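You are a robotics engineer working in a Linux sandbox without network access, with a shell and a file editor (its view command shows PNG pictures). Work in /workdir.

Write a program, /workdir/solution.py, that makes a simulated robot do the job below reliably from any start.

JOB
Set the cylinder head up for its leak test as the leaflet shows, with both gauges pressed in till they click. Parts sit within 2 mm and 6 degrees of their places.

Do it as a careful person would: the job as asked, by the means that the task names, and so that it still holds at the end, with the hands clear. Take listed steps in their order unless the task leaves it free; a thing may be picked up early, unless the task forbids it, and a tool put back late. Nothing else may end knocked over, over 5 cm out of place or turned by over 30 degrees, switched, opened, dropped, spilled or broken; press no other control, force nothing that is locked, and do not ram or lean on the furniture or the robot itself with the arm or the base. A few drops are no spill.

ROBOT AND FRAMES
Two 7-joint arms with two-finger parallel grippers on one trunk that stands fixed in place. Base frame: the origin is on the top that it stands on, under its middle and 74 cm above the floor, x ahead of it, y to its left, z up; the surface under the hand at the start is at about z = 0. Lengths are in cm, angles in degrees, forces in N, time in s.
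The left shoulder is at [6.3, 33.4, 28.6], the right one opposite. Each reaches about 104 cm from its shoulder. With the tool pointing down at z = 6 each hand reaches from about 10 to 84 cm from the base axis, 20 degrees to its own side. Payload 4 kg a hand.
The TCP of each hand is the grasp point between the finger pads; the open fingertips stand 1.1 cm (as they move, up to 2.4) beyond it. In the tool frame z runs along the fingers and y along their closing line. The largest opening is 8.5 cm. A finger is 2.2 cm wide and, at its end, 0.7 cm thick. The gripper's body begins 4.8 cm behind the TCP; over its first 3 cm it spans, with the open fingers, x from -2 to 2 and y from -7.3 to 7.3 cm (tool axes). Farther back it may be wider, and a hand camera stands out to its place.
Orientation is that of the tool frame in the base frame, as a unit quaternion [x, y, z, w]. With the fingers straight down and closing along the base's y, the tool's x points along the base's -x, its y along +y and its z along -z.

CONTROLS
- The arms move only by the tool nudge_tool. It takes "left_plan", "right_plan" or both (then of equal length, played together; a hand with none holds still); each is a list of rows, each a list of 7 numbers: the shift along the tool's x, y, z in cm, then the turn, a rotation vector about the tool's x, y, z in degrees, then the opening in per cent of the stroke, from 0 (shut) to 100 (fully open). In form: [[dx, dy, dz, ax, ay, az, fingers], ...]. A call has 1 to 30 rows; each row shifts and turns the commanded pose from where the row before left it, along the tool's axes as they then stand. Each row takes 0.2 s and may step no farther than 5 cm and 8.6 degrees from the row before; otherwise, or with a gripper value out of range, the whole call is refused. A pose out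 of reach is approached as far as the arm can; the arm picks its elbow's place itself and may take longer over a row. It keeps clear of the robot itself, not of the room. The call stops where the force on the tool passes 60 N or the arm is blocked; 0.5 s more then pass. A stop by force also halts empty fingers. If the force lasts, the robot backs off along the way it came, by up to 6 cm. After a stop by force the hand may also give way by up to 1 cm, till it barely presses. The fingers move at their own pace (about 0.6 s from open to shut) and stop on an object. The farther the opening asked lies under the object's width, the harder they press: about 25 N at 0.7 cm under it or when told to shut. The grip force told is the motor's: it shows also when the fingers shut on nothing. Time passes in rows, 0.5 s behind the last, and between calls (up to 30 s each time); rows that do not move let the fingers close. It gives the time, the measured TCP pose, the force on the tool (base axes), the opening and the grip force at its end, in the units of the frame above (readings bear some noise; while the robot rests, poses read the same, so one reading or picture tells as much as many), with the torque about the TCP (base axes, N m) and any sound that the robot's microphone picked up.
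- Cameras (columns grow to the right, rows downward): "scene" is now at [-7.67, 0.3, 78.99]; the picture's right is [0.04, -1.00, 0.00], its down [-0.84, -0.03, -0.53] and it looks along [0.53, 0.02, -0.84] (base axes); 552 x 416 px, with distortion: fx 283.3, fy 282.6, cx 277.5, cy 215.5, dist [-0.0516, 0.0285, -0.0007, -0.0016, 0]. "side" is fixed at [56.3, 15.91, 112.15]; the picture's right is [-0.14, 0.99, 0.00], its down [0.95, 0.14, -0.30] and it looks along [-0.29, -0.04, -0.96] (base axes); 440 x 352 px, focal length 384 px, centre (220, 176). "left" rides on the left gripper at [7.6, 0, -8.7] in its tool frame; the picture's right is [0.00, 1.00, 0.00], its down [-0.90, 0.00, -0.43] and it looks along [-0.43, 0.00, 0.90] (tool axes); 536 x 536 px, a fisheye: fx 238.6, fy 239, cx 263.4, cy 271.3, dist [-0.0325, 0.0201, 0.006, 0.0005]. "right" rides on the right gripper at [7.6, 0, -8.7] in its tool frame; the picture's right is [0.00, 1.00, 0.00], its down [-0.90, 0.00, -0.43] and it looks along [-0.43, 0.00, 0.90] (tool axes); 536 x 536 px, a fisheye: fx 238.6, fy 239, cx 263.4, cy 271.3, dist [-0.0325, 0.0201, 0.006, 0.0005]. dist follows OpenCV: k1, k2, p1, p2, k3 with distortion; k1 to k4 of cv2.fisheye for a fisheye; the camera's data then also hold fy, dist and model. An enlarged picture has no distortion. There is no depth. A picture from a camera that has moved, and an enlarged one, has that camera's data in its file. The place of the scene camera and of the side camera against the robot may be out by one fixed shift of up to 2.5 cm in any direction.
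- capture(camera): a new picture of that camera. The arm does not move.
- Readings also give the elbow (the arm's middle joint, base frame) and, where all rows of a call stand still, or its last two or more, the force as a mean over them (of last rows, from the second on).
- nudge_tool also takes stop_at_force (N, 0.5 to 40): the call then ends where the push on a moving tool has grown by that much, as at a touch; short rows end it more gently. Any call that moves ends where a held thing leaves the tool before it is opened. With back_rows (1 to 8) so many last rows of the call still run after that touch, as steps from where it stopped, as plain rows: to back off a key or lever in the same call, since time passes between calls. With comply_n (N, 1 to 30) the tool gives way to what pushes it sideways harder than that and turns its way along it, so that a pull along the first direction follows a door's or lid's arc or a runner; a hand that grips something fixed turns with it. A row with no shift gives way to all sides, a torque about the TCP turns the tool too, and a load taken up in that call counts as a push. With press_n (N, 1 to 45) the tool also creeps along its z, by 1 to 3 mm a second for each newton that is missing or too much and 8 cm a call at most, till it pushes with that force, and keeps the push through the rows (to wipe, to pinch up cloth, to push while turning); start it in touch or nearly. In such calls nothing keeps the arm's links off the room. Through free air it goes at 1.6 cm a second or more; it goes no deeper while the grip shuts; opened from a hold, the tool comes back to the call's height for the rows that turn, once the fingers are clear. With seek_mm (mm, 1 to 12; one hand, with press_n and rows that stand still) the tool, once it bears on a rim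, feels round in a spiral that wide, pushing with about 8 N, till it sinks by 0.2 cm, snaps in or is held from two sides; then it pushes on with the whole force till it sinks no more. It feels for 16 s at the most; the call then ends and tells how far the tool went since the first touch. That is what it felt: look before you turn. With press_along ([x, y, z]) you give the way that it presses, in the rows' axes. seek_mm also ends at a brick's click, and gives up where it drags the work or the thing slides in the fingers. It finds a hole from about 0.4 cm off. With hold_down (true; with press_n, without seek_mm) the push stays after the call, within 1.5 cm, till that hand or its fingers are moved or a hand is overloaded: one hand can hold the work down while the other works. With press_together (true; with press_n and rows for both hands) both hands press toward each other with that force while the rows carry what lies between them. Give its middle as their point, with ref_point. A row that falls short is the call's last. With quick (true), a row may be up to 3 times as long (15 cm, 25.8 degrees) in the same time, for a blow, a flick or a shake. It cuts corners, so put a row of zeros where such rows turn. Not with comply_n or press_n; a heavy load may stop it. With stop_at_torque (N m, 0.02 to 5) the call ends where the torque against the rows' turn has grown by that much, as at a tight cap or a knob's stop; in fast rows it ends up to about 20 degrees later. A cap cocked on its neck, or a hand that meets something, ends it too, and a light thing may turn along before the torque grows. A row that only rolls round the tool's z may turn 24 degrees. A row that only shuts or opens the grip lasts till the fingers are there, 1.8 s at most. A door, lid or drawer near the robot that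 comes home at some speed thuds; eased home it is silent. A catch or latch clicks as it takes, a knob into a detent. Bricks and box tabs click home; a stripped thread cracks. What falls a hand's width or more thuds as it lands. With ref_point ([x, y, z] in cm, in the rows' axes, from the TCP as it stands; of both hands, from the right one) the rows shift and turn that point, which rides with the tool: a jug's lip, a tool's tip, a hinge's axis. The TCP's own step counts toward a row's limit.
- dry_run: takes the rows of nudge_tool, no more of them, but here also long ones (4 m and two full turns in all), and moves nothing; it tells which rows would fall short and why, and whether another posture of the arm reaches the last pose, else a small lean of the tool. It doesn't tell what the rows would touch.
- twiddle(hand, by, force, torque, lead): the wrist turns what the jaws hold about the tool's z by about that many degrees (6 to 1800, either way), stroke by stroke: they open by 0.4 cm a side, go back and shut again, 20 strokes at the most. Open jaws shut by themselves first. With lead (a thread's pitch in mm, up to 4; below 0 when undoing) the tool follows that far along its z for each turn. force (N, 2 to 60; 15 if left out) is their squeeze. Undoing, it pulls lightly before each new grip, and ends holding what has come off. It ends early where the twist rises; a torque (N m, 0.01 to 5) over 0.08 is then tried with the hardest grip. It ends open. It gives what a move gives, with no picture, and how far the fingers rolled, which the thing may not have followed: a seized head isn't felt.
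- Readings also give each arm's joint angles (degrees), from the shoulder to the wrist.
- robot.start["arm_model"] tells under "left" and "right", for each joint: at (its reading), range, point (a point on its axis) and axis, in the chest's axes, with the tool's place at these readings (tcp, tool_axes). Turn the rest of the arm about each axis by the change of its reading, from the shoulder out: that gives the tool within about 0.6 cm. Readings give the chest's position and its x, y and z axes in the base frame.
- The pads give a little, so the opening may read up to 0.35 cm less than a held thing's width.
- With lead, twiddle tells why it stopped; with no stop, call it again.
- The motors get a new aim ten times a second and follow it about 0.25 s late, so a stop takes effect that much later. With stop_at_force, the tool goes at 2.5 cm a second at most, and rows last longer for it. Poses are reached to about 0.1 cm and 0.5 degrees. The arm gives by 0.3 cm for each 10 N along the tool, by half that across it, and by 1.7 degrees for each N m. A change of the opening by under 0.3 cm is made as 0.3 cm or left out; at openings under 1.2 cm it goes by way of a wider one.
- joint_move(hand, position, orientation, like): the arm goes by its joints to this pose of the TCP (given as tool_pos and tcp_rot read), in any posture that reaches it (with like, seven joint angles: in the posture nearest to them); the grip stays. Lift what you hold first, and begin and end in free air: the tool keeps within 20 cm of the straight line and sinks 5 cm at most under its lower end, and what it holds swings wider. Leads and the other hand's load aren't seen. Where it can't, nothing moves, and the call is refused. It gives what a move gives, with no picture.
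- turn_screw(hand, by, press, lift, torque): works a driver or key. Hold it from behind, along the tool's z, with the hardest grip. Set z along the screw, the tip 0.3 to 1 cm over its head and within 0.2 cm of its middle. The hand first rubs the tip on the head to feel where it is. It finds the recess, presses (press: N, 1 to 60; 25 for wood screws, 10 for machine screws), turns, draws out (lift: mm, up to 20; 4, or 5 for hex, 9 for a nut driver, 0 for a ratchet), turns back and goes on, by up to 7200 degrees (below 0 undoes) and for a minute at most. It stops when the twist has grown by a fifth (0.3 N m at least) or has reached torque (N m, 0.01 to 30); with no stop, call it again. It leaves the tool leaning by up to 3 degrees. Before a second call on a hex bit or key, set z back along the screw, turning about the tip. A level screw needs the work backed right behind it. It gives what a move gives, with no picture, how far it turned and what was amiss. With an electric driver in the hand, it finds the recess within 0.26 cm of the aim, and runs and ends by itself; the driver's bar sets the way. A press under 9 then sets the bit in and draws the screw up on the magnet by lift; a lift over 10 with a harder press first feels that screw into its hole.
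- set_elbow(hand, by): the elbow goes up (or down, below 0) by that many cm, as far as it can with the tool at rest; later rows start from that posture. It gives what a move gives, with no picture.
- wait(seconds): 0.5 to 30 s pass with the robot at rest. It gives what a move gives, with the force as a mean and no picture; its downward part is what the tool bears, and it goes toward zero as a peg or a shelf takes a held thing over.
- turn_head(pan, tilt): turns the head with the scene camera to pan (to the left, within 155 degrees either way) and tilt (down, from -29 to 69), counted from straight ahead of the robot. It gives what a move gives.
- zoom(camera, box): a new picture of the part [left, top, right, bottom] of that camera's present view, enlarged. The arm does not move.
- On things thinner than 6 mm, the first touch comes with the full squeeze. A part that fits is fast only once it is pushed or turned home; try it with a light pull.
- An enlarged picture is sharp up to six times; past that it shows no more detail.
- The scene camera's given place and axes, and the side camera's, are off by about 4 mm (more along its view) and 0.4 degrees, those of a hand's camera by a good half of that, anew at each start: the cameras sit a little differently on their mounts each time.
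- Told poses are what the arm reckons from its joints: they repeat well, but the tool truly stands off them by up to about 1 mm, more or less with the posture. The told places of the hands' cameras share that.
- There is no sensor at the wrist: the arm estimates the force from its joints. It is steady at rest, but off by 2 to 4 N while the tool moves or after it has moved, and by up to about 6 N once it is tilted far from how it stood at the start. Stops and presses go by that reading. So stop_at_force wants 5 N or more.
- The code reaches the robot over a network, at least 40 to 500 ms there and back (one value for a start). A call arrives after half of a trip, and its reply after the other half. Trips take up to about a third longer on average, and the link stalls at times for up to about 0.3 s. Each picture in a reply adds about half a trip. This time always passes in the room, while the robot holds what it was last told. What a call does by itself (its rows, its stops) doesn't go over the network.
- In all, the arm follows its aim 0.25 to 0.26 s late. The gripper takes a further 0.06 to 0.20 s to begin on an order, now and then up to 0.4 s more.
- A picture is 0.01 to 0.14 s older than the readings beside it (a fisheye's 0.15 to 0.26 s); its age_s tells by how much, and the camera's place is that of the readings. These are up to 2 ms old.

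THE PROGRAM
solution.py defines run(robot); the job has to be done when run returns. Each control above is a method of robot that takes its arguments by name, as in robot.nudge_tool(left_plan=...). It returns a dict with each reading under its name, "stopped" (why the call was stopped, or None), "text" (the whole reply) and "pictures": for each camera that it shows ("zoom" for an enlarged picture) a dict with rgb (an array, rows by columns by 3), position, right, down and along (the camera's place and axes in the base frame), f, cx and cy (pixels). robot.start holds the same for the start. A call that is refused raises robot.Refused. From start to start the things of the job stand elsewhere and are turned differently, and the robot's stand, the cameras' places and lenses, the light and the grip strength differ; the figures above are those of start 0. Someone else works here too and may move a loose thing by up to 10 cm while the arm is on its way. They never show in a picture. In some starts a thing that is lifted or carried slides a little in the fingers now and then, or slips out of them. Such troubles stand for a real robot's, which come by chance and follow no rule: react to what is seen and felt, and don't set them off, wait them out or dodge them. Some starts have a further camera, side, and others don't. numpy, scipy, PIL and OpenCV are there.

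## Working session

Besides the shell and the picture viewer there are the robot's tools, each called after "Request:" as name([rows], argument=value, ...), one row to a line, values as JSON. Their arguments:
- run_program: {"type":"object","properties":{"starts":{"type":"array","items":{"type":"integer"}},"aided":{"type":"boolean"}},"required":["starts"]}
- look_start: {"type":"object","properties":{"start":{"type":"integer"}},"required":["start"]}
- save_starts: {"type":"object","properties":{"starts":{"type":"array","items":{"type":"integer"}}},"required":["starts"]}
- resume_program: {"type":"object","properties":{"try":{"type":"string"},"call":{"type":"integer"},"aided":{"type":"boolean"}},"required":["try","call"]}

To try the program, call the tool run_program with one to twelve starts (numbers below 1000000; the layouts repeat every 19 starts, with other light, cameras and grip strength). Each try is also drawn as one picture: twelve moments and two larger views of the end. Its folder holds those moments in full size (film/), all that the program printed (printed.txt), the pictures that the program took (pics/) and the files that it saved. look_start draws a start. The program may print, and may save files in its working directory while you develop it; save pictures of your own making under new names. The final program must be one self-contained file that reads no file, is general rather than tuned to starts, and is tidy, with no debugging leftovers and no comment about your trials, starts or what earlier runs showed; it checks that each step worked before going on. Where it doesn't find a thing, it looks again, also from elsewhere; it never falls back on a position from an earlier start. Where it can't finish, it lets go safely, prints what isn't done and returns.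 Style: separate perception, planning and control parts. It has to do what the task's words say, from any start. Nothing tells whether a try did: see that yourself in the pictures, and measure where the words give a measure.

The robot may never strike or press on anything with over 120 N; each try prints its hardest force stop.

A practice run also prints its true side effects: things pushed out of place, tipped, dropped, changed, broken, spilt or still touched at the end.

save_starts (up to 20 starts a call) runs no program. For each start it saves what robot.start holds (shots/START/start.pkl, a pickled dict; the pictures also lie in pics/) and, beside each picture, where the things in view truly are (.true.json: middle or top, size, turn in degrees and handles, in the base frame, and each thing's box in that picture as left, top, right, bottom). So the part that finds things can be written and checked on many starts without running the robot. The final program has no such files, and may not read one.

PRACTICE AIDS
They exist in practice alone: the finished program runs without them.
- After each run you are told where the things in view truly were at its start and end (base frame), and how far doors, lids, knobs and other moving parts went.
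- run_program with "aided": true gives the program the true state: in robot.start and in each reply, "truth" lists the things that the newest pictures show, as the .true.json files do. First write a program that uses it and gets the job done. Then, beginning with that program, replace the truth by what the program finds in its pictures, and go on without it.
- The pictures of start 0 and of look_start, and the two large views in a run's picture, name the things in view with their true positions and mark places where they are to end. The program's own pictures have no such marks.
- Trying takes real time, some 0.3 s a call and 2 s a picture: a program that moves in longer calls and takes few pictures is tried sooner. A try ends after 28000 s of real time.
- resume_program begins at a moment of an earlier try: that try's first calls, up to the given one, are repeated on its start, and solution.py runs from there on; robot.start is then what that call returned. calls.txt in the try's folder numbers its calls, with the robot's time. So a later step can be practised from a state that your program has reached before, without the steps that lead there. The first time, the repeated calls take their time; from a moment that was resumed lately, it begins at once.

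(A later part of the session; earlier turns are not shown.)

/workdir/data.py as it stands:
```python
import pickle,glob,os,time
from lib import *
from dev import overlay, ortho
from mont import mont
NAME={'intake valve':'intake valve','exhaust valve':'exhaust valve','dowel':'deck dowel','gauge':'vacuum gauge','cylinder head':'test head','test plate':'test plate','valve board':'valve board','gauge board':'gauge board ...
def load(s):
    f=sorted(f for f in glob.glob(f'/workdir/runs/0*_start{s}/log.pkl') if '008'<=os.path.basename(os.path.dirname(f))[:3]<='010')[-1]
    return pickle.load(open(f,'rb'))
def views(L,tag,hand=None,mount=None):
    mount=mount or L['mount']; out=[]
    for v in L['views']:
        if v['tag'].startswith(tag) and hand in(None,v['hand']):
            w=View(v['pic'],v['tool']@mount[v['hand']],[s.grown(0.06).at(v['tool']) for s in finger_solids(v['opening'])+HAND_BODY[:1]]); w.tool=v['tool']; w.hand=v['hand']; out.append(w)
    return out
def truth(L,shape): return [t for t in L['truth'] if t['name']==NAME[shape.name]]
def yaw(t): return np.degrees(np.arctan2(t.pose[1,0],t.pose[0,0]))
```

```bash
cd /workdir; cat src/70_robot.py src/80_scout.py
```

```text
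# =============================================================================
# Control: the robot's hands and cameras
# =============================================================================

class Trouble(Exception):
    """A step did not work; the job looks again, first around the place given, and goes on from what it finds."""

    def __init__(self, what, where=None):
        super().__init__(what)
        self.where = where


class Body:
    """The robot's controls in terms of poses, with its newest readings."""

    def __init__(self, robot):
        self.robot, self.readings, self.clicks = robot, dict(robot.start), 0
        self.arms = {hand: Arm(robot.start, hand) for hand in HANDS}
        pictures = robot.start["pictures"]
        self.lenses = {hand: pictures.get(hand) or robot.capture(camera=hand)["pictures"][hand] for hand in HANDS}
        self.told_mount = {hand: inverse(self.tool(hand)) @ camera_pose(self.lenses[hand]) for hand in HANDS}
        self.mount, self.metal = dict(self.told_mount), dict.fromkeys(HANDS, 200.0)
        self.asked = {hand: min(self.opening(hand), STROKE) for hand in HANDS}

    def call(self, control, **arguments):
        try:
            reply = getattr(self.robot, control)(**arguments)
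        except self.robot.Refused as refusal:
            raise Trouble(f"{control} was refused: {refusal}") from refusal
        self.readings.update(reply)
        self.clicks += any(sound in str(reply.get("heard")) for sound in ("snap", "click"))
        return reply

    def tool(self, hand):
        return pose(self.readings[hand + "_tool_pos"], Rotation.from_quat(self.readings[hand + "_tcp_rot"]).as_matrix())

    def posture(self, hand):
        return np.array(self.readings[hand + "_joint angles"])

    def opening(self, hand):
        return self.readings[hand + "_opening"]

    def solids(self, hand, body=HAND_BODY):
        return [solid.at(self.tool(hand)) for solid in finger_solids(self.opening(hand)) + body]

    def rows(self, hand, legs):
        """The rows that take the tool in straight lines through poses, each with its own step."""
        rows, last = [], self.tool(hand)
        for end, step in legs:
            start, (length, turned) = last, gap(last, end)
            count = int(max(length / step, turned / min(8.0, 4 * step))) + 1
            for i in range(count):
                now = between(start, end, (i + 1) / count)
                move, last = inverse(last) @ now, now
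                rows.append([*move[:3, 3].tolist(), *rotvec(move[:3, :3]).tolist(), 100 * self.asked[hand] / STROKE])
        return rows

    def slide(self, hand, *legs, force):
        """Goes through (pose, step) in straight lines, till the push has grown by a force; tells whether it came to the end."""
        rows = self.rows(hand, legs)
        for first in range(0, len(rows), 30):
            if self.call("nudge_tool", **{hand + "_plan": rows[first:first + 30]}, stop_at_force=force)["stopped"]:
                break
        length, turned = gap(self.tool(hand), legs[-1][0])
        return length < 0.3 and turned < 2.5

    def set_opening(self, hand, width):
        self.asked[hand] = float(np.clip(width, 0, STROKE))
        self.call("nudge_tool", **{hand + "_plan": [[0, 0, 0, 0, 0, 0, 100 * self.asked[hand] / STROKE]]})

    def swing(self, hand, space, tool, posture):
        """Goes to a pose by the joints along a free path; tells whether it got there."""
        arm = self.arms[hand]
        way = space.path(arm.exact(posture, tool))
        for posture in way or ():
            goal = tool if posture is way[-1] else arm.chain(posture)[1][0]
            try:
                reply = self.call("joint_move", hand=hand, position=goal[:3, 3].tolist(), like=posture.tolist(),
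                                  orientation=Rotation.from_matrix(goal[:3, :3]).as_quat().tolist())
            except Trouble:
                return False
            if reply["stopped"]:
                raise Trouble(f"the {hand} arm was {reply['stopped']}", self.tool(hand)[:3, 3])
            if posture is not way[-1] and np.abs(self.posture(hand) - posture).max() > 25:
                return False
        return way is not None

    def rest(self, hand):
        """Waits till the arm has stopped swaying."""
        for _ in range(5):
            before = self.tool(hand)
            self.call("wait", seconds=0.5)
            length, turned = gap(before, self.tool(hand))
            if length < 0.025 and turned < 0.08:
                break

    def view(self, hand, points, tiles=1, margin=0.0):
        """An enlarged picture of some points from that hand's camera, with the arm at rest."""
        points = (points[:, None] + margin * np.vstack([np.eye(3), -np.eye(3)])).reshape(-1, 3)
        boxes = zoom_boxes(self.lenses[hand], self.tool(hand) @ self.mount[hand], points, tiles)
        picture = stitch([self.call("zoom", camera=hand, box=box)["pictures"]["zoom"] for box in boxes])
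        own = [solid.grown(0.06) for solid in self.solids(hand, [PALM]) + self.solids(other(hand))]
        return View(picture, camera_pose(picture) @ inverse(self.told_mount[hand]) @ self.mount[hand],
                    own + [arm.column for arm in self.arms.values()], self.metal[hand])


# =============================================================================
# Control: looking over the bench
# =============================================================================

KINDS = [{INTAKE: 4, EXHAUST: 4}, {PLATE: 1}, {GAUGE: 2}, {DOWEL: 2}]       # shapes that look alike, and how many
BOARDS = {"left": VALVE_BOARD, "right": GAUGE_BOARD}
OUTWARD = {"left": np.array([1, 1, 1]), "right": np.array([1, -1, 1])}     # mirrors what is given for the left
SURVEY_WAYS = [(0, 0, -1), (0.4, 0.1, -1), (0, 0.45, -1), (-0.4, 0, -1), (0, -0.45, -1)]
TOUCH = 8                       # the force at which a move stops that should touch nothing


def hand_for(shape):
    return "left" if shape in SEATS else "right"


class Scout:
    """Looks at the bench with the hands' cameras and keeps what is known of it."""

    def __init__(self, body):
        self.body, self.things, self.placed = body, [], {}
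        self.wall = Box((60, -200, -50), (150, 200, 200))
        self.unseen = {"all": Box((20, -60, 0), (75, 70, 28))}       # kept clear till it has been looked at
        self.calibrated, self.parked = set(), {}

    def one(self, shape):
        return next(thing for thing in [*self.placed.values(), *self.things] if thing.shape is shape)

    def others(self, *parts):
        return [thing for thing in self.things if thing not in parts]

    def loose(self, *shapes):
        shapes = shapes or [shape for kind in KINDS for shape in kind]
        return [thing for thing in self.things if thing.shape in shapes and thing not in self.placed.values()]

    def missing(self, kind):
        return {shape: count - sum(thing.shape is shape for thing in self.things) for shape, count in kind.items()}

    def home(self, place):
        return self.one(place.base).pose @ place.home

    def space(self, hand, without=(), load=np.zeros((0, 3))):
        body, far = self.body, other(hand)
        solids = ([TABLE, MAST, self.wall, *UNKNOWN_ROOM, *self.unseen.values()] + solids_of(self.others(*without))
                  + body.arms[far].solids(body.posture(far), STROKE))
        points = np.vstack([hand_points(round(body.opening(hand), 1), 0.8), load])
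        return Space(body.arms[hand], body.posture(hand), solids, points)

    def aim(self, hand, target, way, distance, roll=None):
        """Points a hand's camera at a target; tells whether it could."""
        self.parked.pop(hand, None)
        poses = look_poses(self.space(hand), self.body.mount[hand], np.asarray(target, float), unit(way), distance, roll)
        arrived = any(self.body.swing(hand, self.space(hand), tool, posture) for tool, posture in poses[:4])
        if arrived:
            self.body.rest(hand)
        return arrived

    def park(self, hand, watching=False):
        """Takes an idle hand out of the way: high over its side, or to where it sees the head from the side."""
        if self.parked.get(hand) is watching:
            return
        if watching and self.body.opening(hand) < 8:
            self.body.set_opening(hand, STROKE)
        if watching and self.aim(hand, self.one(HEAD).middle + 3 * Z, OUTWARD[hand] * (-0.3, -0.8, -0.5), 36):
            self.parked[hand] = True
        elif self.aim(hand, OUTWARD[hand] * (35, 52, 0), -Z, 52, 0):
            self.parked[hand] = False

    def look(self, hand, target, ways, distance, radius, tiles=1, rolls=None):
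        """Views of a place along each of these ways that the hand can manage."""
        return [self.body.view(hand, circle(np.asarray(target, float), radius), tiles)
                for way, roll in zip(ways, rolls or [None] * len(ways)) if self.aim(hand, target, way, distance, roll)]

    def find_fixtures(self):
        """Finds the head, the boards and the leaflet from high above."""
        body, views = self.body, []
        for hand in HANDS:
            body.slide(hand, (shifted(body.tool(hand), max(0.1, 38 - body.tool(hand)[2, 3]) * Z), 2), force=15)
        regions = {HEAD: ((12, -20), (50, 30)), VALVE_BOARD: ((10, 10), (50, 60)), GAUGE_BOARD: ((10, -55), (50, 0)),
                   LEAFLET: ((40, -20), (78, 40))}
        rounds = ([("right", (33, -28, 0)), ("left", (33, 30, 0)), ("left", (35, 5, 0))],
                  [("right", (28, -15, 0)), ("left", (28, 42, 0)), ("left", (42, 15, 0))])
        for targets in rounds:
            for hand, target in targets:
                if abs(target[1]) < 20:
                    self.park(other(hand))
                views += self.look(hand, target, [-Z], 48, 36, 2, [0])
            found = []
            for shape, (low, high) in regions.items():
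                found.append(find_fixture(views, shape, low, high, found[:1]))
            if min(thing.score for thing in found) > 0.5:
                break
        if found[0].score < 0.4:
            raise Trouble("the cylinder head was not found")
        self.things = found
        x, y, _ = found[0].middle
        self.wall = Box((x + 39, -200, -50), (150, 200, 200))
        self.unseen = {"left": Box((8, y + 14, 0), (60, y + 55, 9.5)), "right": Box((8, y - 55, 0), (60, y - 14, 7))}

    def calibrate(self, hand):
        """Finds how a hand's camera sits on its mount, and with it the head's exact pose."""
        self.park(other(hand))
        head = self.one(HEAD)
        views = self.look(hand, head.middle, [-Z, (0.35, 0, -1), -Z, (-0.2, 0, -1)], 23, 14, 1, [-60, 0, 60, 0])
        if len(views) < 3:
            raise Trouble(f"the {hand} camera cannot get a look at the head")
        fix, seen = calibrate(views, head)
        if seen.score < 0.4:
            raise Trouble("the head does not show clearly", head.middle)
        self.body.mount[hand] = self.body.mount[hand] @ fix
        head.pose = seen.pose
        self.body.metal[hand] = deck_colour(views, head)
        self.calibrated.add(hand)

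    def follow(self, views, board):
        """Finds a board anew, in case it has been moved."""
        seen = find_fixture(views, board.shape, board.middle - 11, board.middle + 11, [self.one(HEAD)])
        if seen.score > 0.5:
            board.pose = seen.pose

    def survey(self, hand, middle, reach):
        """Looks at a place from five sides, and finds anew what stands there."""
        self.make_room(hand, middle)
        views = self.look(hand, middle, SURVEY_WAYS, 14 + 0.9 * reach, reach, 2 if reach > 14 else 1)
        if len(views) < 3:
            return False
        for board in map(self.one, HOLES):
            if norm((board.middle - middle)[:2]) < max(reach - 12, 4):
                self.follow(views, board)
        for part in self.loose():
            if norm((part.middle - middle)[:2]) < reach - 2:
                seen = refit(views, (part.shape,), part.pose, self.others(part))
                part.pose = settled(seen, self.things)
                if seen.score < SURE - 0.1:
                    self.things.remove(part)
        for kind in KINDS:
            side = hand_for(list(kind)[0])
            due = side not in self.unseen or ((middle - self.one(HEAD).middle) * OUTWARD[side])[1] > 10
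            if due and sum(self.missing(kind).values()) > 0:
                self.things += find_parts(views, self.missing(kind), middle, reach, self.things)
        self.sort_valves()
        return True

    def sort_valves(self):
        """Where there are too many valves of one kind and too few of the other, takes the least sure for that."""
        for shape, twin in TWIN.items():
            while self.missing(KINDS[0])[shape] < 0 < self.missing(KINDS[0])[twin]:
                part = min(self.loose(shape), key=lambda part: part.margin)
                part.shape, part.margin = twin, -part.margin

    def make_room(self, hand, target):
        """Parks the other hand as near to the head as the work at a target allows."""
        own_side = ((target - self.one(HEAD).middle) * OUTWARD[hand])[1] > -13
        self.park(other(hand), bool(own_side))

    def survey_side(self, hand):
        if self.survey(hand, self.one(BOARDS[hand]).middle * (1, 1, 0), 24):
            self.unseen.pop(hand, None)

    def hiding_places(self, side):
        """The places around a side's board that its survey shows least well."""
        middle = self.one(BOARDS[side]).middle * (1, 1, 0)
        return [middle + OUTWARD[side] * offset for offset in ((-12, -8, 0), (-12, 10, 0), (11, 12, 0), (11, -10, 0))]

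    def first_look(self, side):
        """Finds the parts that stand on one side of the head, unless that has been done."""
        if side not in self.unseen:
            return
        self.survey_side(side)
        for middle in self.hiding_places(side):
            if any(count > 0 for kind in KINDS for shape, count in self.missing(kind).items() if hand_for(shape) == side):
                self.survey(side, middle, 15)

    def look_around(self, hand, where):
        """Looks again where something went wrong."""
        head, board = self.one(HEAD), self.one(BOARDS[hand])
        if where[2] > DECK - 2 and head.solids()[0].distance(where * (1, 1, 0) + Z) < 4:
            self.survey(hand, head.middle, 16)
        elif norm((where - board.middle)[:2]) < 16:
            self.survey_side(hand)
        else:
            self.survey(hand, where * (1, 1, 0), 16)

    def search(self, shape):
        """Looks all over the bench, with each hand in turn, till a loose part of that shape is found."""
        side, head = hand_for(shape), self.one(HEAD).middle
        places = ([(self.one(BOARDS[side]).middle * (1, 1, 0), 24), (head, 16)]
                  + [(middle, 15) for middle in self.hiding_places(side)]
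                  + [(head * (1, 1, 0) + OUTWARD[side] * offset, 16) for offset in
                     ((-14, 0, 0), (14, 0, 0), (0, 15, 0), (0, -15, 0), (0, 50, 0), (26, 32, 0))]
                  + [(self.one(BOARDS[other(side)]).middle * (1, 1, 0), 24)])
        for hand in (side, other(side)):
            for middle, reach in places:
                if not self.loose(shape):
                    self.survey(hand, middle, reach)
        return self.loose(shape)

    def both_views(self, hand, base, points, screens):
        """Views of a place from the working hand and from the watching one, both set right by the base under it."""
        self.body.rest(hand)
        cameras = [hand] + [other(hand)] * bool(self.parked.get(other(hand)))
        screens = screens + [solid.grown(0.3) for part in self.placed.values() if part is not base for solid in part.solids()]
        own, *watching = [register(self.body.view(camera, points, margin=1.0 + 2 * (camera != hand)), base, screens)
                          for camera in cameras]
        return [own[0]] + [view for view, score in watching if score > FAINT]

    def inspect(self, hand, place, way):
        """The part at a place as a look from above shows it; None where there is none."""
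        home, head, base = self.home(place), self.one(HEAD), self.one(place.base)
        top = carry(home, place.shape.middle) * (1, 1, 0) + (DECK + 2 * (place.base is PLATE)) * Z
        radius = 14 if place.shape is PLATE else 5
        self.make_room(hand, head.middle)
        if not self.aim(hand, top, way, 15 + radius):
            raise Trouble(f"the {hand} camera cannot get a look at the head")
        views = self.both_views(hand, base, circle(top, radius), [])
        casting = block(6.5, 12.5, 0, (SEAT if place.shape in SEATS else DECK) - 0.05, head.pose)
        seen = in_place(views, place.shape, home, place.entry + 0.2, [casting] if base is head else screens_of([base]))
        return seen if seen.score > 0.5 and norm((seen.pose - home)[:2, 3]) < 0.4 else None
```

```bash
cd /workdir; cat devhook.py tr.sh tmp/why.py tmp/t34.py tmp/t32.py; W=190 ./tr.sh 020_start12 600 800 | tail -70
```

```text
"""Development hooks: logs calls and fits, saves overlays and checkpoints."""
import time, pickle, traceback, functools, cv2, numpy as np, os, glob
class Stop(Exception): pass
def install(G,robot):
    log=open('trace.txt','w'); S=dict(t=0,n=0,calls=0); t0=time.time()
    np.set_printoptions(precision=2,suppress=True,linewidth=200)
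    def say(*a): print('%6.1f'%S['t'],*a,file=log,flush=True)
    G['say']=say; G['S']=S
    Body=G['Body']; call=Body.call; gap=G['gap']; angle=G['angle']; Z=G['Z']; inverse=G['inverse']; carry=G['carry']
    def logged_call(self,control,**a):
        try: r=call(self,control,**a)
        except G['Trouble'] as e: say('    REFUSED',str(e)[:200]); raise
        S['t']=r.get('time',S['t']); S['body']=self; S['calls']+=1
        h=a.get('hand') or ('left' if 'left_plan' in a else 'right' if 'right_plan' in a else None)
        if h:
            if control=='joint_move': extra='dq %.0f'%np.abs(self.posture(h)-a['like']).max()
            else: extra='rows %d'%len(a.get(h+'_plan',()))
            say('   ',control[:5],h[0],self.tool(h)[:3,3],'F',np.round(self.readings[h+'_ft_force']),'op',self.opening(h),extra,(r['stopped'] or '')[:110],r.get('heard') or '','REACH' if 'reach' in r['text'] else '')
        elif r.get('heard'): say('    heard',r['heard'])
        return r
    Body.call=logged_call
    view=Body.view
    def logged_view(self,hand,*a,**k):
        v=view(self,hand,*a,**k); S['n']+=1; v.picture['n']=S['n']
        pickle.dump(dict(pic={k:x for k,x in v.picture.items() if k!='im'},camera=v.camera,metal=v.metal,tool=self.tool(hand),opening=self.opening(hand),hand=hand,robot=[(type(s).__name__,s.low,s.high,s.where) for s in v.robot]),open('v%03d.pkl'%S['n'],'wb'))
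        S['last']=S.get('last','')+' %d%s'%(S['n'],hand[0]); return v
    Body.view=logged_view
    def ns(): return 'v'+S.pop('last','')
    def draw(v,t,col=None):
        im=v.picture.setdefault('im',v.picture['rgb'].copy())
        _,px,_,_,_,vis=G['trace'](v,t.shape,t.pose[None],list(v.robot))
        for u in px[vis]: cv2.circle(im,tuple(np.round(u*16).astype(int)),14,col or((0,255,0) if isinstance(t.shape,G['Turned']) else (255,0,255)),-1,cv2.LINE_AA,4)
        cv2.imwrite('o%03d.jpg'%v.picture['n'],im[...,::-1],[1,92])
    def wrap(name,show):
        f=G.get(name)
        if f is None: return
        def g(*a,**k):
            t=time.time(); r=f(*a,**k)
            try: show(r,time.time()-t,*a,**k)
            except Exception: say(traceback.format_exc())
            return r
        G[name]=g
    def six(a,b):
        d=inverse(a)@b; return d[:3,3],G['rotvec'](d[:3,:3]).round(1)
    def s_spot(r,dt,v,part,*a,**k): draw(v,r); say('  spot',ns(),r.shape.name,'%.2f'%r.score,r.middle,'d',r.middle-part.middle,'%.1f'%angle(r.axis,part.axis))
    def s_reg(r,dt,v,th,*a,**k):
        draw(r[0],th,(0,200,255)); S['reg']=S.get('reg','')+' %.2f %s'%(r[1],carry(r[0].camera@inverse(v.camera),th.middle)-th.middle)
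    def s_hand(r,dt,views,shape,guess,pads):
        for v in views: draw(v,r)
        pickle.dump(dict(shape=shape.name,guess=guess,pads=pads,pose=r.pose,views=[(v.picture['n'],v.camera,[(type(s).__name__,s.low,s.high,s.where) for s in v.robot]) for v in views]),open('h%03d.pkl'%views[0].picture['n'],'wb'))
        say('  in_hand',ns(),'%.2f'%r.score,'tip',r.pose[:3,3],'d',(r.pose-guess)[:3,3],'turn %.1f'%angle(r.axis,guess[:3,2]),'lean %.1f'%angle(r.axis,Z),'| reg'+S.pop('reg',''),'t%.1f'%dt)
    def s_place(r,dt,views,shape,home,highest,screens):
        for v in views: draw(v,r)
        pickle.dump(dict(shape=shape.name,home=home,highest=highest,screens=[(type(s).__name__,s.low,s.high,s.where) for s in screens],views=[(v.picture['n'],v.camera,[(type(s).__name__,s.low,s.high,s.where) for s in v.robot]) for v in views]),open('p%03d.pkl'%views[0].picture['n'],'wb'))
        say('  in_place',ns(),shape.name,'%.2f'%r.score,(r.pose-home)[:3,3],'lean %.1f'%angle(r.axis,Z),'| reg'+S.pop('reg',''))
    def s_parts(r,dt,views,wanted,middle,reach,things):
        pickle.dump(dict(wanted={k.name:n for k,n in wanted.items()},middle=middle,reach=reach,things=[(t.shape.name,t.pose) for t in things],views=[v.picture['n'] for v in views]),open('f%03d.pkl'%views[0].picture['n'],'wb'))
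        say('  found',ns(),list(wanted.values()),['%s %.2f/%.2f %s %.0f'%(p.shape.name[0],p.score,p.margin,p.middle.round(1),angle(p.axis,Z)) for p in r],'t%.0f'%dt)
    def s_fix(r,dt,*a,**k): say('  fixture',r.shape.name,'%.2f'%r.score,r.middle,'t%.0f'%dt)
    def s_cal(r,dt,*a,**k): say('  calibrate',ns(),*six(np.eye(4),r[0]),'%.2f'%r[1].score,r[1].middle)
    def s_picks(r,dt,space,part,grips,*a,**k):
        d=lambda p:'w%.1f pitch %.0f op %.1f cost %.1f z%s lift %s'%(p.grip.width,np.degrees(np.arctan2(-p.grip.tool[0,2],-p.grip.tool[2,2])),p.opening,p.cost,p.tool[:3,2],p.lift)
        say('  picks',part.shape.name,part.middle,'%.0f'%angle(part.axis,Z),len(r),d(r[0]) if r else '','t%.1f'%dt)
    for n,f in dict(spot=s_spot,register=s_reg,in_hand=s_hand,in_place=s_place,find_parts=s_parts,find_fixture=s_fix,calibrate=s_cal,plan_picks=s_picks).items(): wrap(n,f)
    G['draw']=draw
    def method(cls,name):
        f=getattr(cls,name)
        def g(self,*a,**k):
            if name=='fill': save(self)
            if name in('fill','survey') and not S.get('fin') and (time.time()-t0>G.get('LIMIT',2400) or S.get('same',0)>=G.get('SAME',3)): say('DEV STOP'); raise Stop()
            if name=='finish': S['fin']=1
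            say(name.upper(),*[x if isinstance(x,(str,int,float)) else getattr(getattr(x,'shape',None),'name',x if isinstance(x,np.ndarray) and x.size<4 else '') for x in a],'| call %d real %.0f'%(S['calls'],time.time()-t0))
            try: return f(self,*a,**k)
            except G['Trouble'] as e:
                if not getattr(e,'said',0): say('!! TROUBLE',e); e.said=1; S['same']=S.get('same',0)+1 if S.get('text')==str(e) else 1; S['text']=str(e)
                raise
            except Stop: raise
            except Exception:
                say(traceback.format_exc()); raise
        setattr(cls,name,g)
    for cls in('Scout','Worker','Job'):
        for name in('survey','take','insert','fill','confirm','press','put_down','finish','audit'):
            if hasattr(G[cls],name): method(G[cls],name)
    # checkpoints
    shapes={v.name:v for v in G.values() if isinstance(v,(G['Rigid'],G['Turned']))}; PL=G['PLACES']
    def save(job):
        if job.worker.part is not None: return
        sc=job.scout; B=lambda b:(b.low,b.high)
        D=dict(things=[(t.shape.name,t.pose) for t in sc.things],placed={PL.index(p):sc.things.index(t) for p,t in sc.placed.items()},wall=B(sc.wall),unseen={k:B(b) for k,b in sc.unseen.items()},
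               calibrated=sc.calibrated,parked=sc.parked,mount=job.body.mount,metal=job.body.metal,told=job.body.told_mount,asked=job.body.asked,done=[PL.index(p) for p in job.done],doubt=job.doubt,failed=job.worker.failed,hand=job.worker.hand,calls=S['calls'],n=S['n'],
               key=[job.body.readings[h+'_tool_pos'] for h in G['HANDS']],time=S['t'],arm_model=robot.start.get('arm_model'))
        pickle.dump(D,open('c%04d.pkl'%S['calls'],'wb'))
    init=G['Job'].__init__
    def resumed(job,robot):
        init(job,robot); t=robot.start.get('time',0)
        if t<1: return
        best=None
        for f in sorted(glob.glob('/workdir/runs/*/c[0-9]*.pkl')):
            D=pickle.load(open(f,'rb')); d=np.abs(np.array(D['key'])-[robot.start[h+'_tool_pos'] for h in G['HANDS']]).max()+0.02*abs(D['time']-t)
            if best is None or d<best[0]: best=d,f,D
        d,f,D=best; say('RESUME',f,d); sc=job.scout; Box=G['Box']
        sc.things=[G['Thing'](shapes[n],P) for n,P in D['things']]; sc.placed={PL[i]:sc.things[j] for i,j in D['placed'].items()}
        sc.wall=Box(*D['wall']); sc.unseen={k:Box(*b) for k,b in D['unseen'].items()}; sc.calibrated=D['calibrated']; sc.parked=D['parked']
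        job.body.mount=D['mount']; job.body.metal=D.get('metal',job.body.metal); job.body.told_mount=D['told']; job.body.asked=D['asked']; job.done=[PL[i] for i in D['done']]; job.doubt=D['doubt']; job.worker.failed=D['failed']; job.worker.hand=D['hand']; S['calls']=D['calls']+2
    G['Job'].__init__=resumed
    # drop injection: starts 190..379 skip the valves and drop parts once
    import re
    m=re.search(r'start(\d+)',os.getcwd()); num=int(m[1]) if m else 0; say('cwd',os.getcwd())
    if 190<=num<380:
        rnd=np.random.default_rng(num); mode=num//19
        keep=PL[8:] if mode<16 else PL[:3]+PL[4:7]
        G['PLACES']=keep; W=G['Worker']; insert=W.insert; dropped=set()
        def dropping(w,place):
            if place in dropped or rnd.random()<0.15: dropped.add(place); return insert(w,place)
            dropped.add(place); share=rnd.choice([0,.5,1,1]); b=w.body
            if share:
                puts=G['plan_insertions'](w.space(),place,w.scout.home(place),w.grip); start=w.tool
                w.swing([(p.hover,p.posture) for p in puts])
                d=(start-w.tool)[:3,3]*(1,1,0); d=d*(1-share)+rnd.normal(size=3)*(2,2,0)
                w.slide((G['shifted'](w.tool,d+2*Z),2))
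            say('INJECT DROP',place.shape.name,share,w.tool[:3,3])
            b.set_opening(w.hand,b.opening(w.hand)+1.5); b.call('wait',seconds=1); b.set_opening(w.hand,0); w.check_grip()
        W.insert=dropping
#!/bin/bash
# condensed trace: tr.sh dir [from_time to_time] [all]
awk -v a=${2:-0} -v b=${3:-99999} '$1+0>=a && $1+0<=b' runs/$1/trace.txt | { if [ -z "$4" ]; then grep -vE '^ *[0-9.]+ +(nudge|joint) .*(rows|dq) [0-9]+ *$' | grep -vE 'FILL|CONFIRM|TAKE'; else cat; fi; } | sed -E 's/ +/ /g; s/\[ /[/g; s/ \]/]/g; s/ valve//' | cut -c1-${W:-200}
# why is there no pick?  why.py run-dir shape [checkpoint index]
import sys; sys.path.insert(0,'/workdir'); sys.path.insert(0,'/workdir/tmp')
from t10 import *
from rv import state
np.set_printoptions(precision=2,suppress=True,linewidth=200)
def restore(d,i=-1):
    s=int(d.split('start')[1])%19; job=world(s); sc=job.scout; St=state(d,i); sc.things=St['things']; sc.placed={PLACES[a]:sc.things[b] for a,b in St['placed'].items()}
    sc.wall=Box(*St['wall']); sc.unseen={}; job.worker.failed=St['failed']
    for h in HANDS: sc.park(h)
    return job
if __name__=='__main__':
  job=restore(sys.argv[1],int(sys.argv[3]) if len(sys.argv)>3 else -1); sc=job.scout; shape=SH[sys.argv[2]]
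  print([(t.shape.name[0],t.middle.round(1).tolist(),round(angle(t.axis,Z))) for t in sc.loose()])
  for part in sc.loose(shape):
   for hand in (hand_for(shape),other(hand_for(shape))):
    sc.make_room(hand,part.middle); sp=sc.space(hand,[part])
    print(hand,part.middle,part.axis,'burdens',[t.shape.name for t in burdens(part,sc.loose(),sc.things)])
    H=holds(sp,part,grips_of(shape),[]); print(len(H))
    place=[p for p in PLACES if p.shape is shape and p not in sc.placed][0]
    over=solids_of(t for t in sc.things if t is not part and t.shape not in HOLES)
    for cost,g,tool,op in H[:4]:
        z=g.tool[:3,2]
        print('%.2f'%cost,'w',g.width,'pitch %.0f'%np.degrees(np.arctan2(-z[0],-z[2])),tool[:3,2].round(2),op,'post',len(sp.best_postures([tool])[1]),'in',way_in(sp,tool,op) is not None,'out',way_out(sp,part,tool,g.width,over),'puts',len(plan_insertions(sp,place,sc.home(place),g)),len(job.worker.set_downs(sp,part,g)))
# go on offline from a run's last checkpoint
import sys; sys.path.insert(0,'/workdir'); sys.path.insert(0,'/workdir/tmp')
from why import *
job=restore(sys.argv[1]); sc=job.scout; t0=time.time()
for place in PLACES:
    if place in sc.placed or not sc.loose(place.shape): continue
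    for k in range(6):
        try: hand,picks,direct=job.choose(place)
        except Trouble: print('FAIL',sc.loose(place.shape)[0].middle.round(1)); sys.exit()
        p=picks[0]; print(hand,'' if direct else 'aside',desc(p),p.part.middle,p.posture.round(),'t%.0f'%(time.time()-t0),flush=True)
        if direct: p.part.pose=sc.home(place); sc.placed[place]=p.part; sc.park(hand); break
        p.part.pose=job.worker.set_downs(sc.space(hand,[p.part]),p.part,p.grip)[0].home; print('   ->',p.part.middle)
import sys; sys.path.insert(0,'/workdir'); sys.path.insert(0,'/workdir/tmp')
from why import *
job=restore('019_start15'); sc=job.scout; w=job.worker; b=job.body
St=state('019_start15',-1); print(sorted(glob.glob('runs/019_start15/c0*.pkl'))[-1],[(t.shape.name[0],t.middle.round(1).tolist()) for t in sc.loose()])
place=PLACES[9]
print(b.arms['right'].low,b.arms['right'].high)
hand,picks,direct=job.choose(place)
for p in picks[:5]: print(desc(p),p.posture.round(),p.tool[:3,2],p.tool[:3,0])
p=picks[0]; R=b.readings
T=shifted(p.tool,p.lift); q=b.arms[hand].exact(p.posture,T); R[hand+'_joint angles']=q; R[hand+'_tool_pos']=T[:3,3]; R[hand+'_tcp_rot']=Rotation.from_matrix(T[:3,:3]).as_quat(); R[hand+'_opening']=1.16
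w.hand,w.part,w.grip=hand,p.part,p.grip; sc.things.remove(p.part)
sp=w.space(); print('now',q.round())
for put in plan_insertions(sp,place,sc.home(place),p.grip):
    print('put %.1f'%put.cost,put.posture.round(),put.hover[:3,3],put.hover[:3,2],put.hover[:3,0],put.short)
    way=sp.path(b.arms[hand].exact(put.posture,put.hover))
    for x in way or (): J,Tl=b.arms[hand].chain(x); print('     ',x.round(),Tl[0,:3,3],'elbow',J[0,3])
 621.5 found v 57r 58r 59r 60r 61r [0, 1] ['e 0.90/0.60 [30.3 -5. 1.4] 91', 'e 0.64/0.16 [30.3 7.9 3.6] 93'] t24
 647.9 picks intake [13.68 31.76 0.96] 81 0 t1.0
 647.9 picks intake [13.68 31.76 0.96] 81 0 t4.9
 658.2 picks intake [13.68 31.76 0.96] 81 0 t1.2
 658.2 picks intake [13.68 31.76 0.96] 81 6 w0.5 pitch -105 op 2.1 cost 4.9 z[-0.34 0.23 -0.91] lift [4.59 0. 6.55] t10.5
 676.0 spot v 62r intake 0.74 [13.69 31.81 0.96] d [0.01 0.05 0.] 0.7
 684.1 !! TROUBLE the intake was not gripped
 684.1 SURVEY right [13.69 31.81 0.] 16 | call 348 real 542
 723.2 picks intake [13.61 31.84 0.96] 81 0 t2.3
 723.2 picks intake [13.61 31.84 0.96] 81 0 t13.4
 723.2 picks intake [13.61 31.84 0.96] 81 0 t2.7
 723.2 picks intake [13.61 31.84 0.96] 81 5 w0.5 pitch -105 op 1.1 cost 6.2 z[-0.34 0.23 -0.91] lift [4.59 0. 6.55] t17.1
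 748.2 spot v 63r 64r 65r 66r 67r 68r intake 0.77 [13.65 31.86 0.96] d [0.04 0.02 -0.] 0.4
 759.7 in_hand v 69r 0.65 tip [20.55 30.08 11.33] d [-1.27 0.7 4.47] turn 45.7 lean 126.6 | reg t2.2
 759.7 PUT_DOWN | call 399 real 626
 759.7 !! TROUBLE the right arm finds no free way
 759.7 PUT_DOWN | call 399 real 626
 759.7 !! TROUBLE the right arm finds no free way
 759.7 PUT_DOWN | call 399 real 627
 759.7 !! TROUBLE the right arm finds no free way
 759.7 DEV STOP
```

```bash
cd /workdir; W=190 ./tr.sh 020_start12 655 800 all | head -60; ls runs/020_start12 | tr '\n' ' ' | cut -c1-1500; cat tmp/t10.py; cat rv.py
```

```text
 656.0 joint l [42.28 52.01 43.18] F [-2. -2. 0.] op 8.47 dq 1 
 658.2 picks intake [13.68 31.76 0.96] 81 0 t1.2
 658.2 picks intake [13.68 31.76 0.96] 81 6 w0.5 pitch -105 op 2.1 cost 4.9 z[-0.34 0.23 -0.91] lift [4.59 0. 6.55] t10.5
 658.2 TAKE right | call 339 real 535
 667.0 nudge r [24.63 -16.67 31.68] F [-2. -0. 0.] op 2.17 rows 1 
 671.5 joint r [32.22 19.22 28.39] F [-2. -1. 1.] op 2.17 dq 1 
 674.1 joint r [15.5 30.53 8.49] F [-0. -0. 1.] op 2.17 dq 2 
 674.9 nudge r [15.53 30.55 8.48] F [-0. -0. 0.] op 2.17 rows 1 
 676.0 spot v 62r intake 0.74 [13.69 31.81 0.96] d [0.01 0.05 0.] 0.7
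 680.5 nudge r [13.61 31.83 3.34] F [-0. 1. -0.] op 2.17 rows 15 
 681.3 nudge r [13.61 31.83 3.34] F [-0. 1. -1.] op 2.55 rows 1 
 684.1 nudge r [15.54 30.56 8.5] F [-2. 0. -1.] op 2.55 rows 6 
 684.1 !! TROUBLE the intake was not gripped
 684.1 FILL intake | call 348 real 542
 684.1 SURVEY right [13.69 31.81 0.] 16 | call 348 real 542
 688.2 joint r [14.49 19.22 20.28] F [-1. 1. -0.] op 2.55 dq 3 
 693.9 joint r [16.79 19.71 20.39] F [-3. -2. -0.] op 2.55 dq 0 
 698.7 joint r [20.12 20.18 16.24] F [-1. -0. 0.] op 2.55 dq 1 
 705.0 joint r [33.15 27.32 33.72] F [-1. 2. 0.] op 2.55 dq 0 
 707.4 joint r [20.76 24.29 18.3] F [0. 0. -1.] op 2.55 dq 1 
 711.9 joint r [21.29 23.68 26.35] F [-2. 1. -1.] op 2.55 dq 1 
 716.5 nudge r [21.25 23.69 26.39] F [-2. 1. 0.] op 8.5 rows 1 
 721.0 joint r [24.73 -16.61 31.69] F [-1. 2. -0.] op 8.5 dq 1 
 723.2 picks intake [13.61 31.84 0.96] 81 0 t2.3
 723.2 picks intake [13.61 31.84 0.96] 81 0 t13.4
 723.2 picks intake [13.61 31.84 0.96] 81 0 t2.7
 723.2 picks intake [13.61 31.84 0.96] 81 5 w0.5 pitch -105 op 1.1 cost 6.2 z[-0.34 0.23 -0.91] lift [4.59 0. 6.55] t17.1
 723.2 TAKE right | call 387 real 611
 739.1 nudge r [24.72 -16.64 31.72] F [-2. 2. -0.] op 2.13 rows 1 
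 743.6 joint r [32.56 18.82 28.34] F [-2. -0. 0.] op 2.13 dq 0 
 746.1 joint r [16.32 30.03 8.25] F [-3. -1. 0.] op 2.13 dq 1 
 747.1 nudge r [16.33 30.01 8.24] F [-3. -1. 0.] op 1.12 rows 1 
 748.2 spot v 63r 64r 65r 66r 67r 68r intake 0.77 [13.65 31.86 0.96] d [0.04 0.02 -0.] 0.4
 752.7 nudge r [14.27 31.35 2.81] F [-2. 0. -0.] op 1.12 rows 15 
 753.7 nudge r [14.27 31.33 2.9] F [-2. 1. 0.] op 0.56 rows 1 
 757.5 nudge r [18.96 31.36 9.39] F [-3. -1. -1.] op 0.53 rows 8 
 759.7 in_hand v 69r 0.65 tip [20.55 30.08 11.33] d [-1.27 0.7 4.47] turn 45.7 lean 126.6 | reg t2.2
 759.7 FILL intake | call 399 real 626
 759.7 PUT_DOWN | call 399 real 626
 759.7 !! TROUBLE the right arm finds no free way
 759.7 FILL intake | call 399 real 626
 759.7 PUT_DOWN | call 399 real 626
 759.7 !! TROUBLE the right arm finds no free way
 759.7 FILL intake | call 399 real 627
 759.7 PUT_DOWN | call 399 real 627
 759.7 !! TROUBLE the right arm finds no free way
 759.7 DEV STOP
c0000.pkl c0137.pkl c0170.pkl c0236.pkl c0294.pkl c0348.pkl calls.txt f012.pkl f050.pkl f057.pkl film film.png h018.pkl h019.pkl h021.pkl h023.pkl h027.pkl h028.pkl h030.pkl h032.pkl h036.pkl h043.pkl h044.pkl h046.pkl h056.pkl h069.pkl o017.jpg o018.jpg o019.jpg o020.jpg o021.jpg o022.jpg o023.jpg o024.jpg o025.jpg o026.jpg o027.jpg o028.jpg o029.jpg o030.jpg o031.jpg o032.jpg o033.jpg o034.jpg o035.jpg o036.jpg o042.jpg o043.jpg o044.jpg o045.jpg o046.jpg o047.jpg o048.jpg o049.jpg o055.jpg o056.jpg o062.jpg o068.jpg o069.jpg p024.pkl p033.pkl p048.pkl pics printed.txt solution.py trace.txt v001.pkl v002.pkl v003.pkl v004.pkl v005.pkl v006.pkl v007.pkl v008.pkl v009.pkl v010.pkl v011.pkl v012.pkl v013.pkl v014.pkl v015.pkl v016.pkl v017.pkl v018.pkl v019.pkl v020.pkl v021.pkl v022.pkl v023.pkl v024.pkl v025.pkl v026.pkl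 v027.pkl v028.pkl v029.pkl v030.pkl v031.pkl v032.pkl v033.pkl v034.pkl v035.pkl v036.pkl v037.pkl v038.pkl v039.pkl v040.pkl v041.pkl v042.pkl v043.pkl v044.pkl v045.pkl v046.pkl v047.pkl v048.pkl v049.pkl v050.pkl v051.pkl v052.pkl v053.pkl v054.pkl v055.pkl v056.pkl v057.pkl v058.pkl v059.pkl v060.pkl v061.pkl v062.pkl v063.pkl v064.pkl v065.pkl v066.pkl v067.pkl v068.pkl v069.pkl 
import sys; sys.path.insert(0,'/workdir')
from data import *
SH={s.name:s for s in(HEAD,LEAFLET,VALVE_BOARD,GAUGE_BOARD,INTAKE,EXHAUST,DOWEL,GAUGE,PLATE)}
def desc(p):
    z=p.grip.tool[:3,2]; pitch=np.degrees(np.arctan2(-z[0],-z[2]))
    return '%s%.0f:%s%.0f/%.1f'%(p.part.shape.name[0],angle(p.part.axis,Z),'p' if p.grip.width<.5 else 's' if p.grip.width<.6 else '',pitch,p.cost)
class Fake:
    Refused=KeyError
    def __init__(s,start): s.start=start
def world(s):
    W=pickle.load(open(f'tmp/world{s}.pkl','rb')); st=pickle.load(open(f'shots/{s}/start.pkl','rb')) if os.path.exists(f'shots/{s}/start.pkl') else W['start']
    job=Job(Fake(st)); sc=job.scout; sc.things=[Thing(SH[n],P) for n,P in W['things']]; sc.unseen={}
    for t in sc.loose(): t.pose=settled(t,sc.things)
    sc.wall=Box((sc.things[0].pose[0,3]+39,-200,-50),(150,200,200))
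    def swing(hand,space,tool,posture):
        if space.path(job.body.arms[hand].exact(posture,tool)) is None: return False
        R=job.body.readings; R[hand+'_joint angles']=posture; R[hand+'_tool_pos']=tool[:3,3]; R[hand+'_tcp_rot']=Rotation.from_matrix(tool[:3,:3]).as_quat(); return True
    job.body.swing=swing; job.body.rest=lambda h:0; job.body.set_opening=lambda h,w:job.body.readings.update({h+'_opening':w})
    return job
if __name__=='__main__':
  for s in map(int,sys.argv[1:]):
    job=world(s); sc=job.scout; out=[]; t0=time.time()
    for h in HANDS: sc.park(h)
    for place in PLACES:
        for k in range(5):
            if not sc.loose(place.shape): out.append('MISSING'); break
            try: hand,picks,direct=job.choose(place)
            except Trouble: out.append('FAIL%s'%sc.loose(place.shape)[0].middle.round(1)); break
            p=picks[0]; out.append(('' if hand==hand_for(place.shape) else 'OTHER')+('' if direct else 'aside ')+desc(p)+('' if sc.parked.get(other(hand)) else '(blind)'))
            if direct: p.part.pose=sc.home(place); sc.placed[place]=p.part; sc.park(hand); break
            p.part.pose=job.worker.set_downs(sc.space(hand,[p.part]),p.part,p.grip)[0].home
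    print(s,*out,'t%.0f'%(time.time()-t0),flush=True)
from data import *
SH={s.name:s for s in(HEAD,LEAFLET,VALVE_BOARD,GAUGE_BOARD,INTAKE,EXHAUST,DOWEL,GAUGE,PLATE)}
np.set_printoptions(precision=2,suppress=True,linewidth=200)
def sol(L): return [{'Box':Box,'Cylinder':Cylinder}[t](a,b,w) for t,a,b,w in L]
def getview(d,n,camera=None,robot=None):
    D=pickle.load(open(f'/workdir/runs/{d}/v{n:03d}.pkl','rb')); v=View(D['pic'],D['camera'] if camera is None else camera,sol(D['robot'] if robot is None else robot),D.get('metal',200.)); v.tool=D['tool']; v.opening=D['opening']; v.hand=D['hand']; return v
def rec(d,kind,n):
    R=pickle.load(open(f'/workdir/runs/{d}/{kind}{n:03d}.pkl','rb'))
    R['views']=[getview(d,*(x if isinstance(x,tuple) else (x,))) for x in R['views']]
    if 'shape' in R: R['shape']=SH[R['shape']]
    if 'things' in R: R['things']=[Thing(SH[k],P) for k,P in R['things']]
    if 'screens' in R: R['screens']=sol(R['screens'])
    return R
def state(d,last=-1):
    D=pickle.load(open(sorted(glob.glob(f'/workdir/runs/{d}/c[0-9]*.pkl'))[last],'rb')); D['things']=[Thing(SH[k],P) for k,P in D['things']]; return D
def rect(v,P,x,y,z,half,k=60):
    g=np.arange(-half,half,1/k)+.5/k; U,V=np.meshgrid(g,g); im=sample(v.rgb,v.project(carry(P,np.stack([x+U,y-V,z+0*U],-1).reshape(-1,3))).reshape(len(g),len(g),2)).astype(np.uint8).copy()
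    def px(a,b): return (int(round(((a-x)+half)*k*16)),int(round((half-(b-y))*k*16)))
    return im,px
def show(v,things,size=470):
    im=v.picture['rgb'].copy(); s=size/max(im.shape); im=cv2.resize(im,None,fx=s,fy=s)
    for t in things:
        _,px,_,_,_,vis=trace(v,t.shape,t.pose[None],list(v.robot))
        for u in px[vis]: cv2.circle(im,tuple(np.round(((u+.5)*s-.5)*16).astype(int)),14,(0,255,0) if isinstance(t.shape,Turned) else (255,0,255),-1,cv2.LINE_AA,4)
    return im
```

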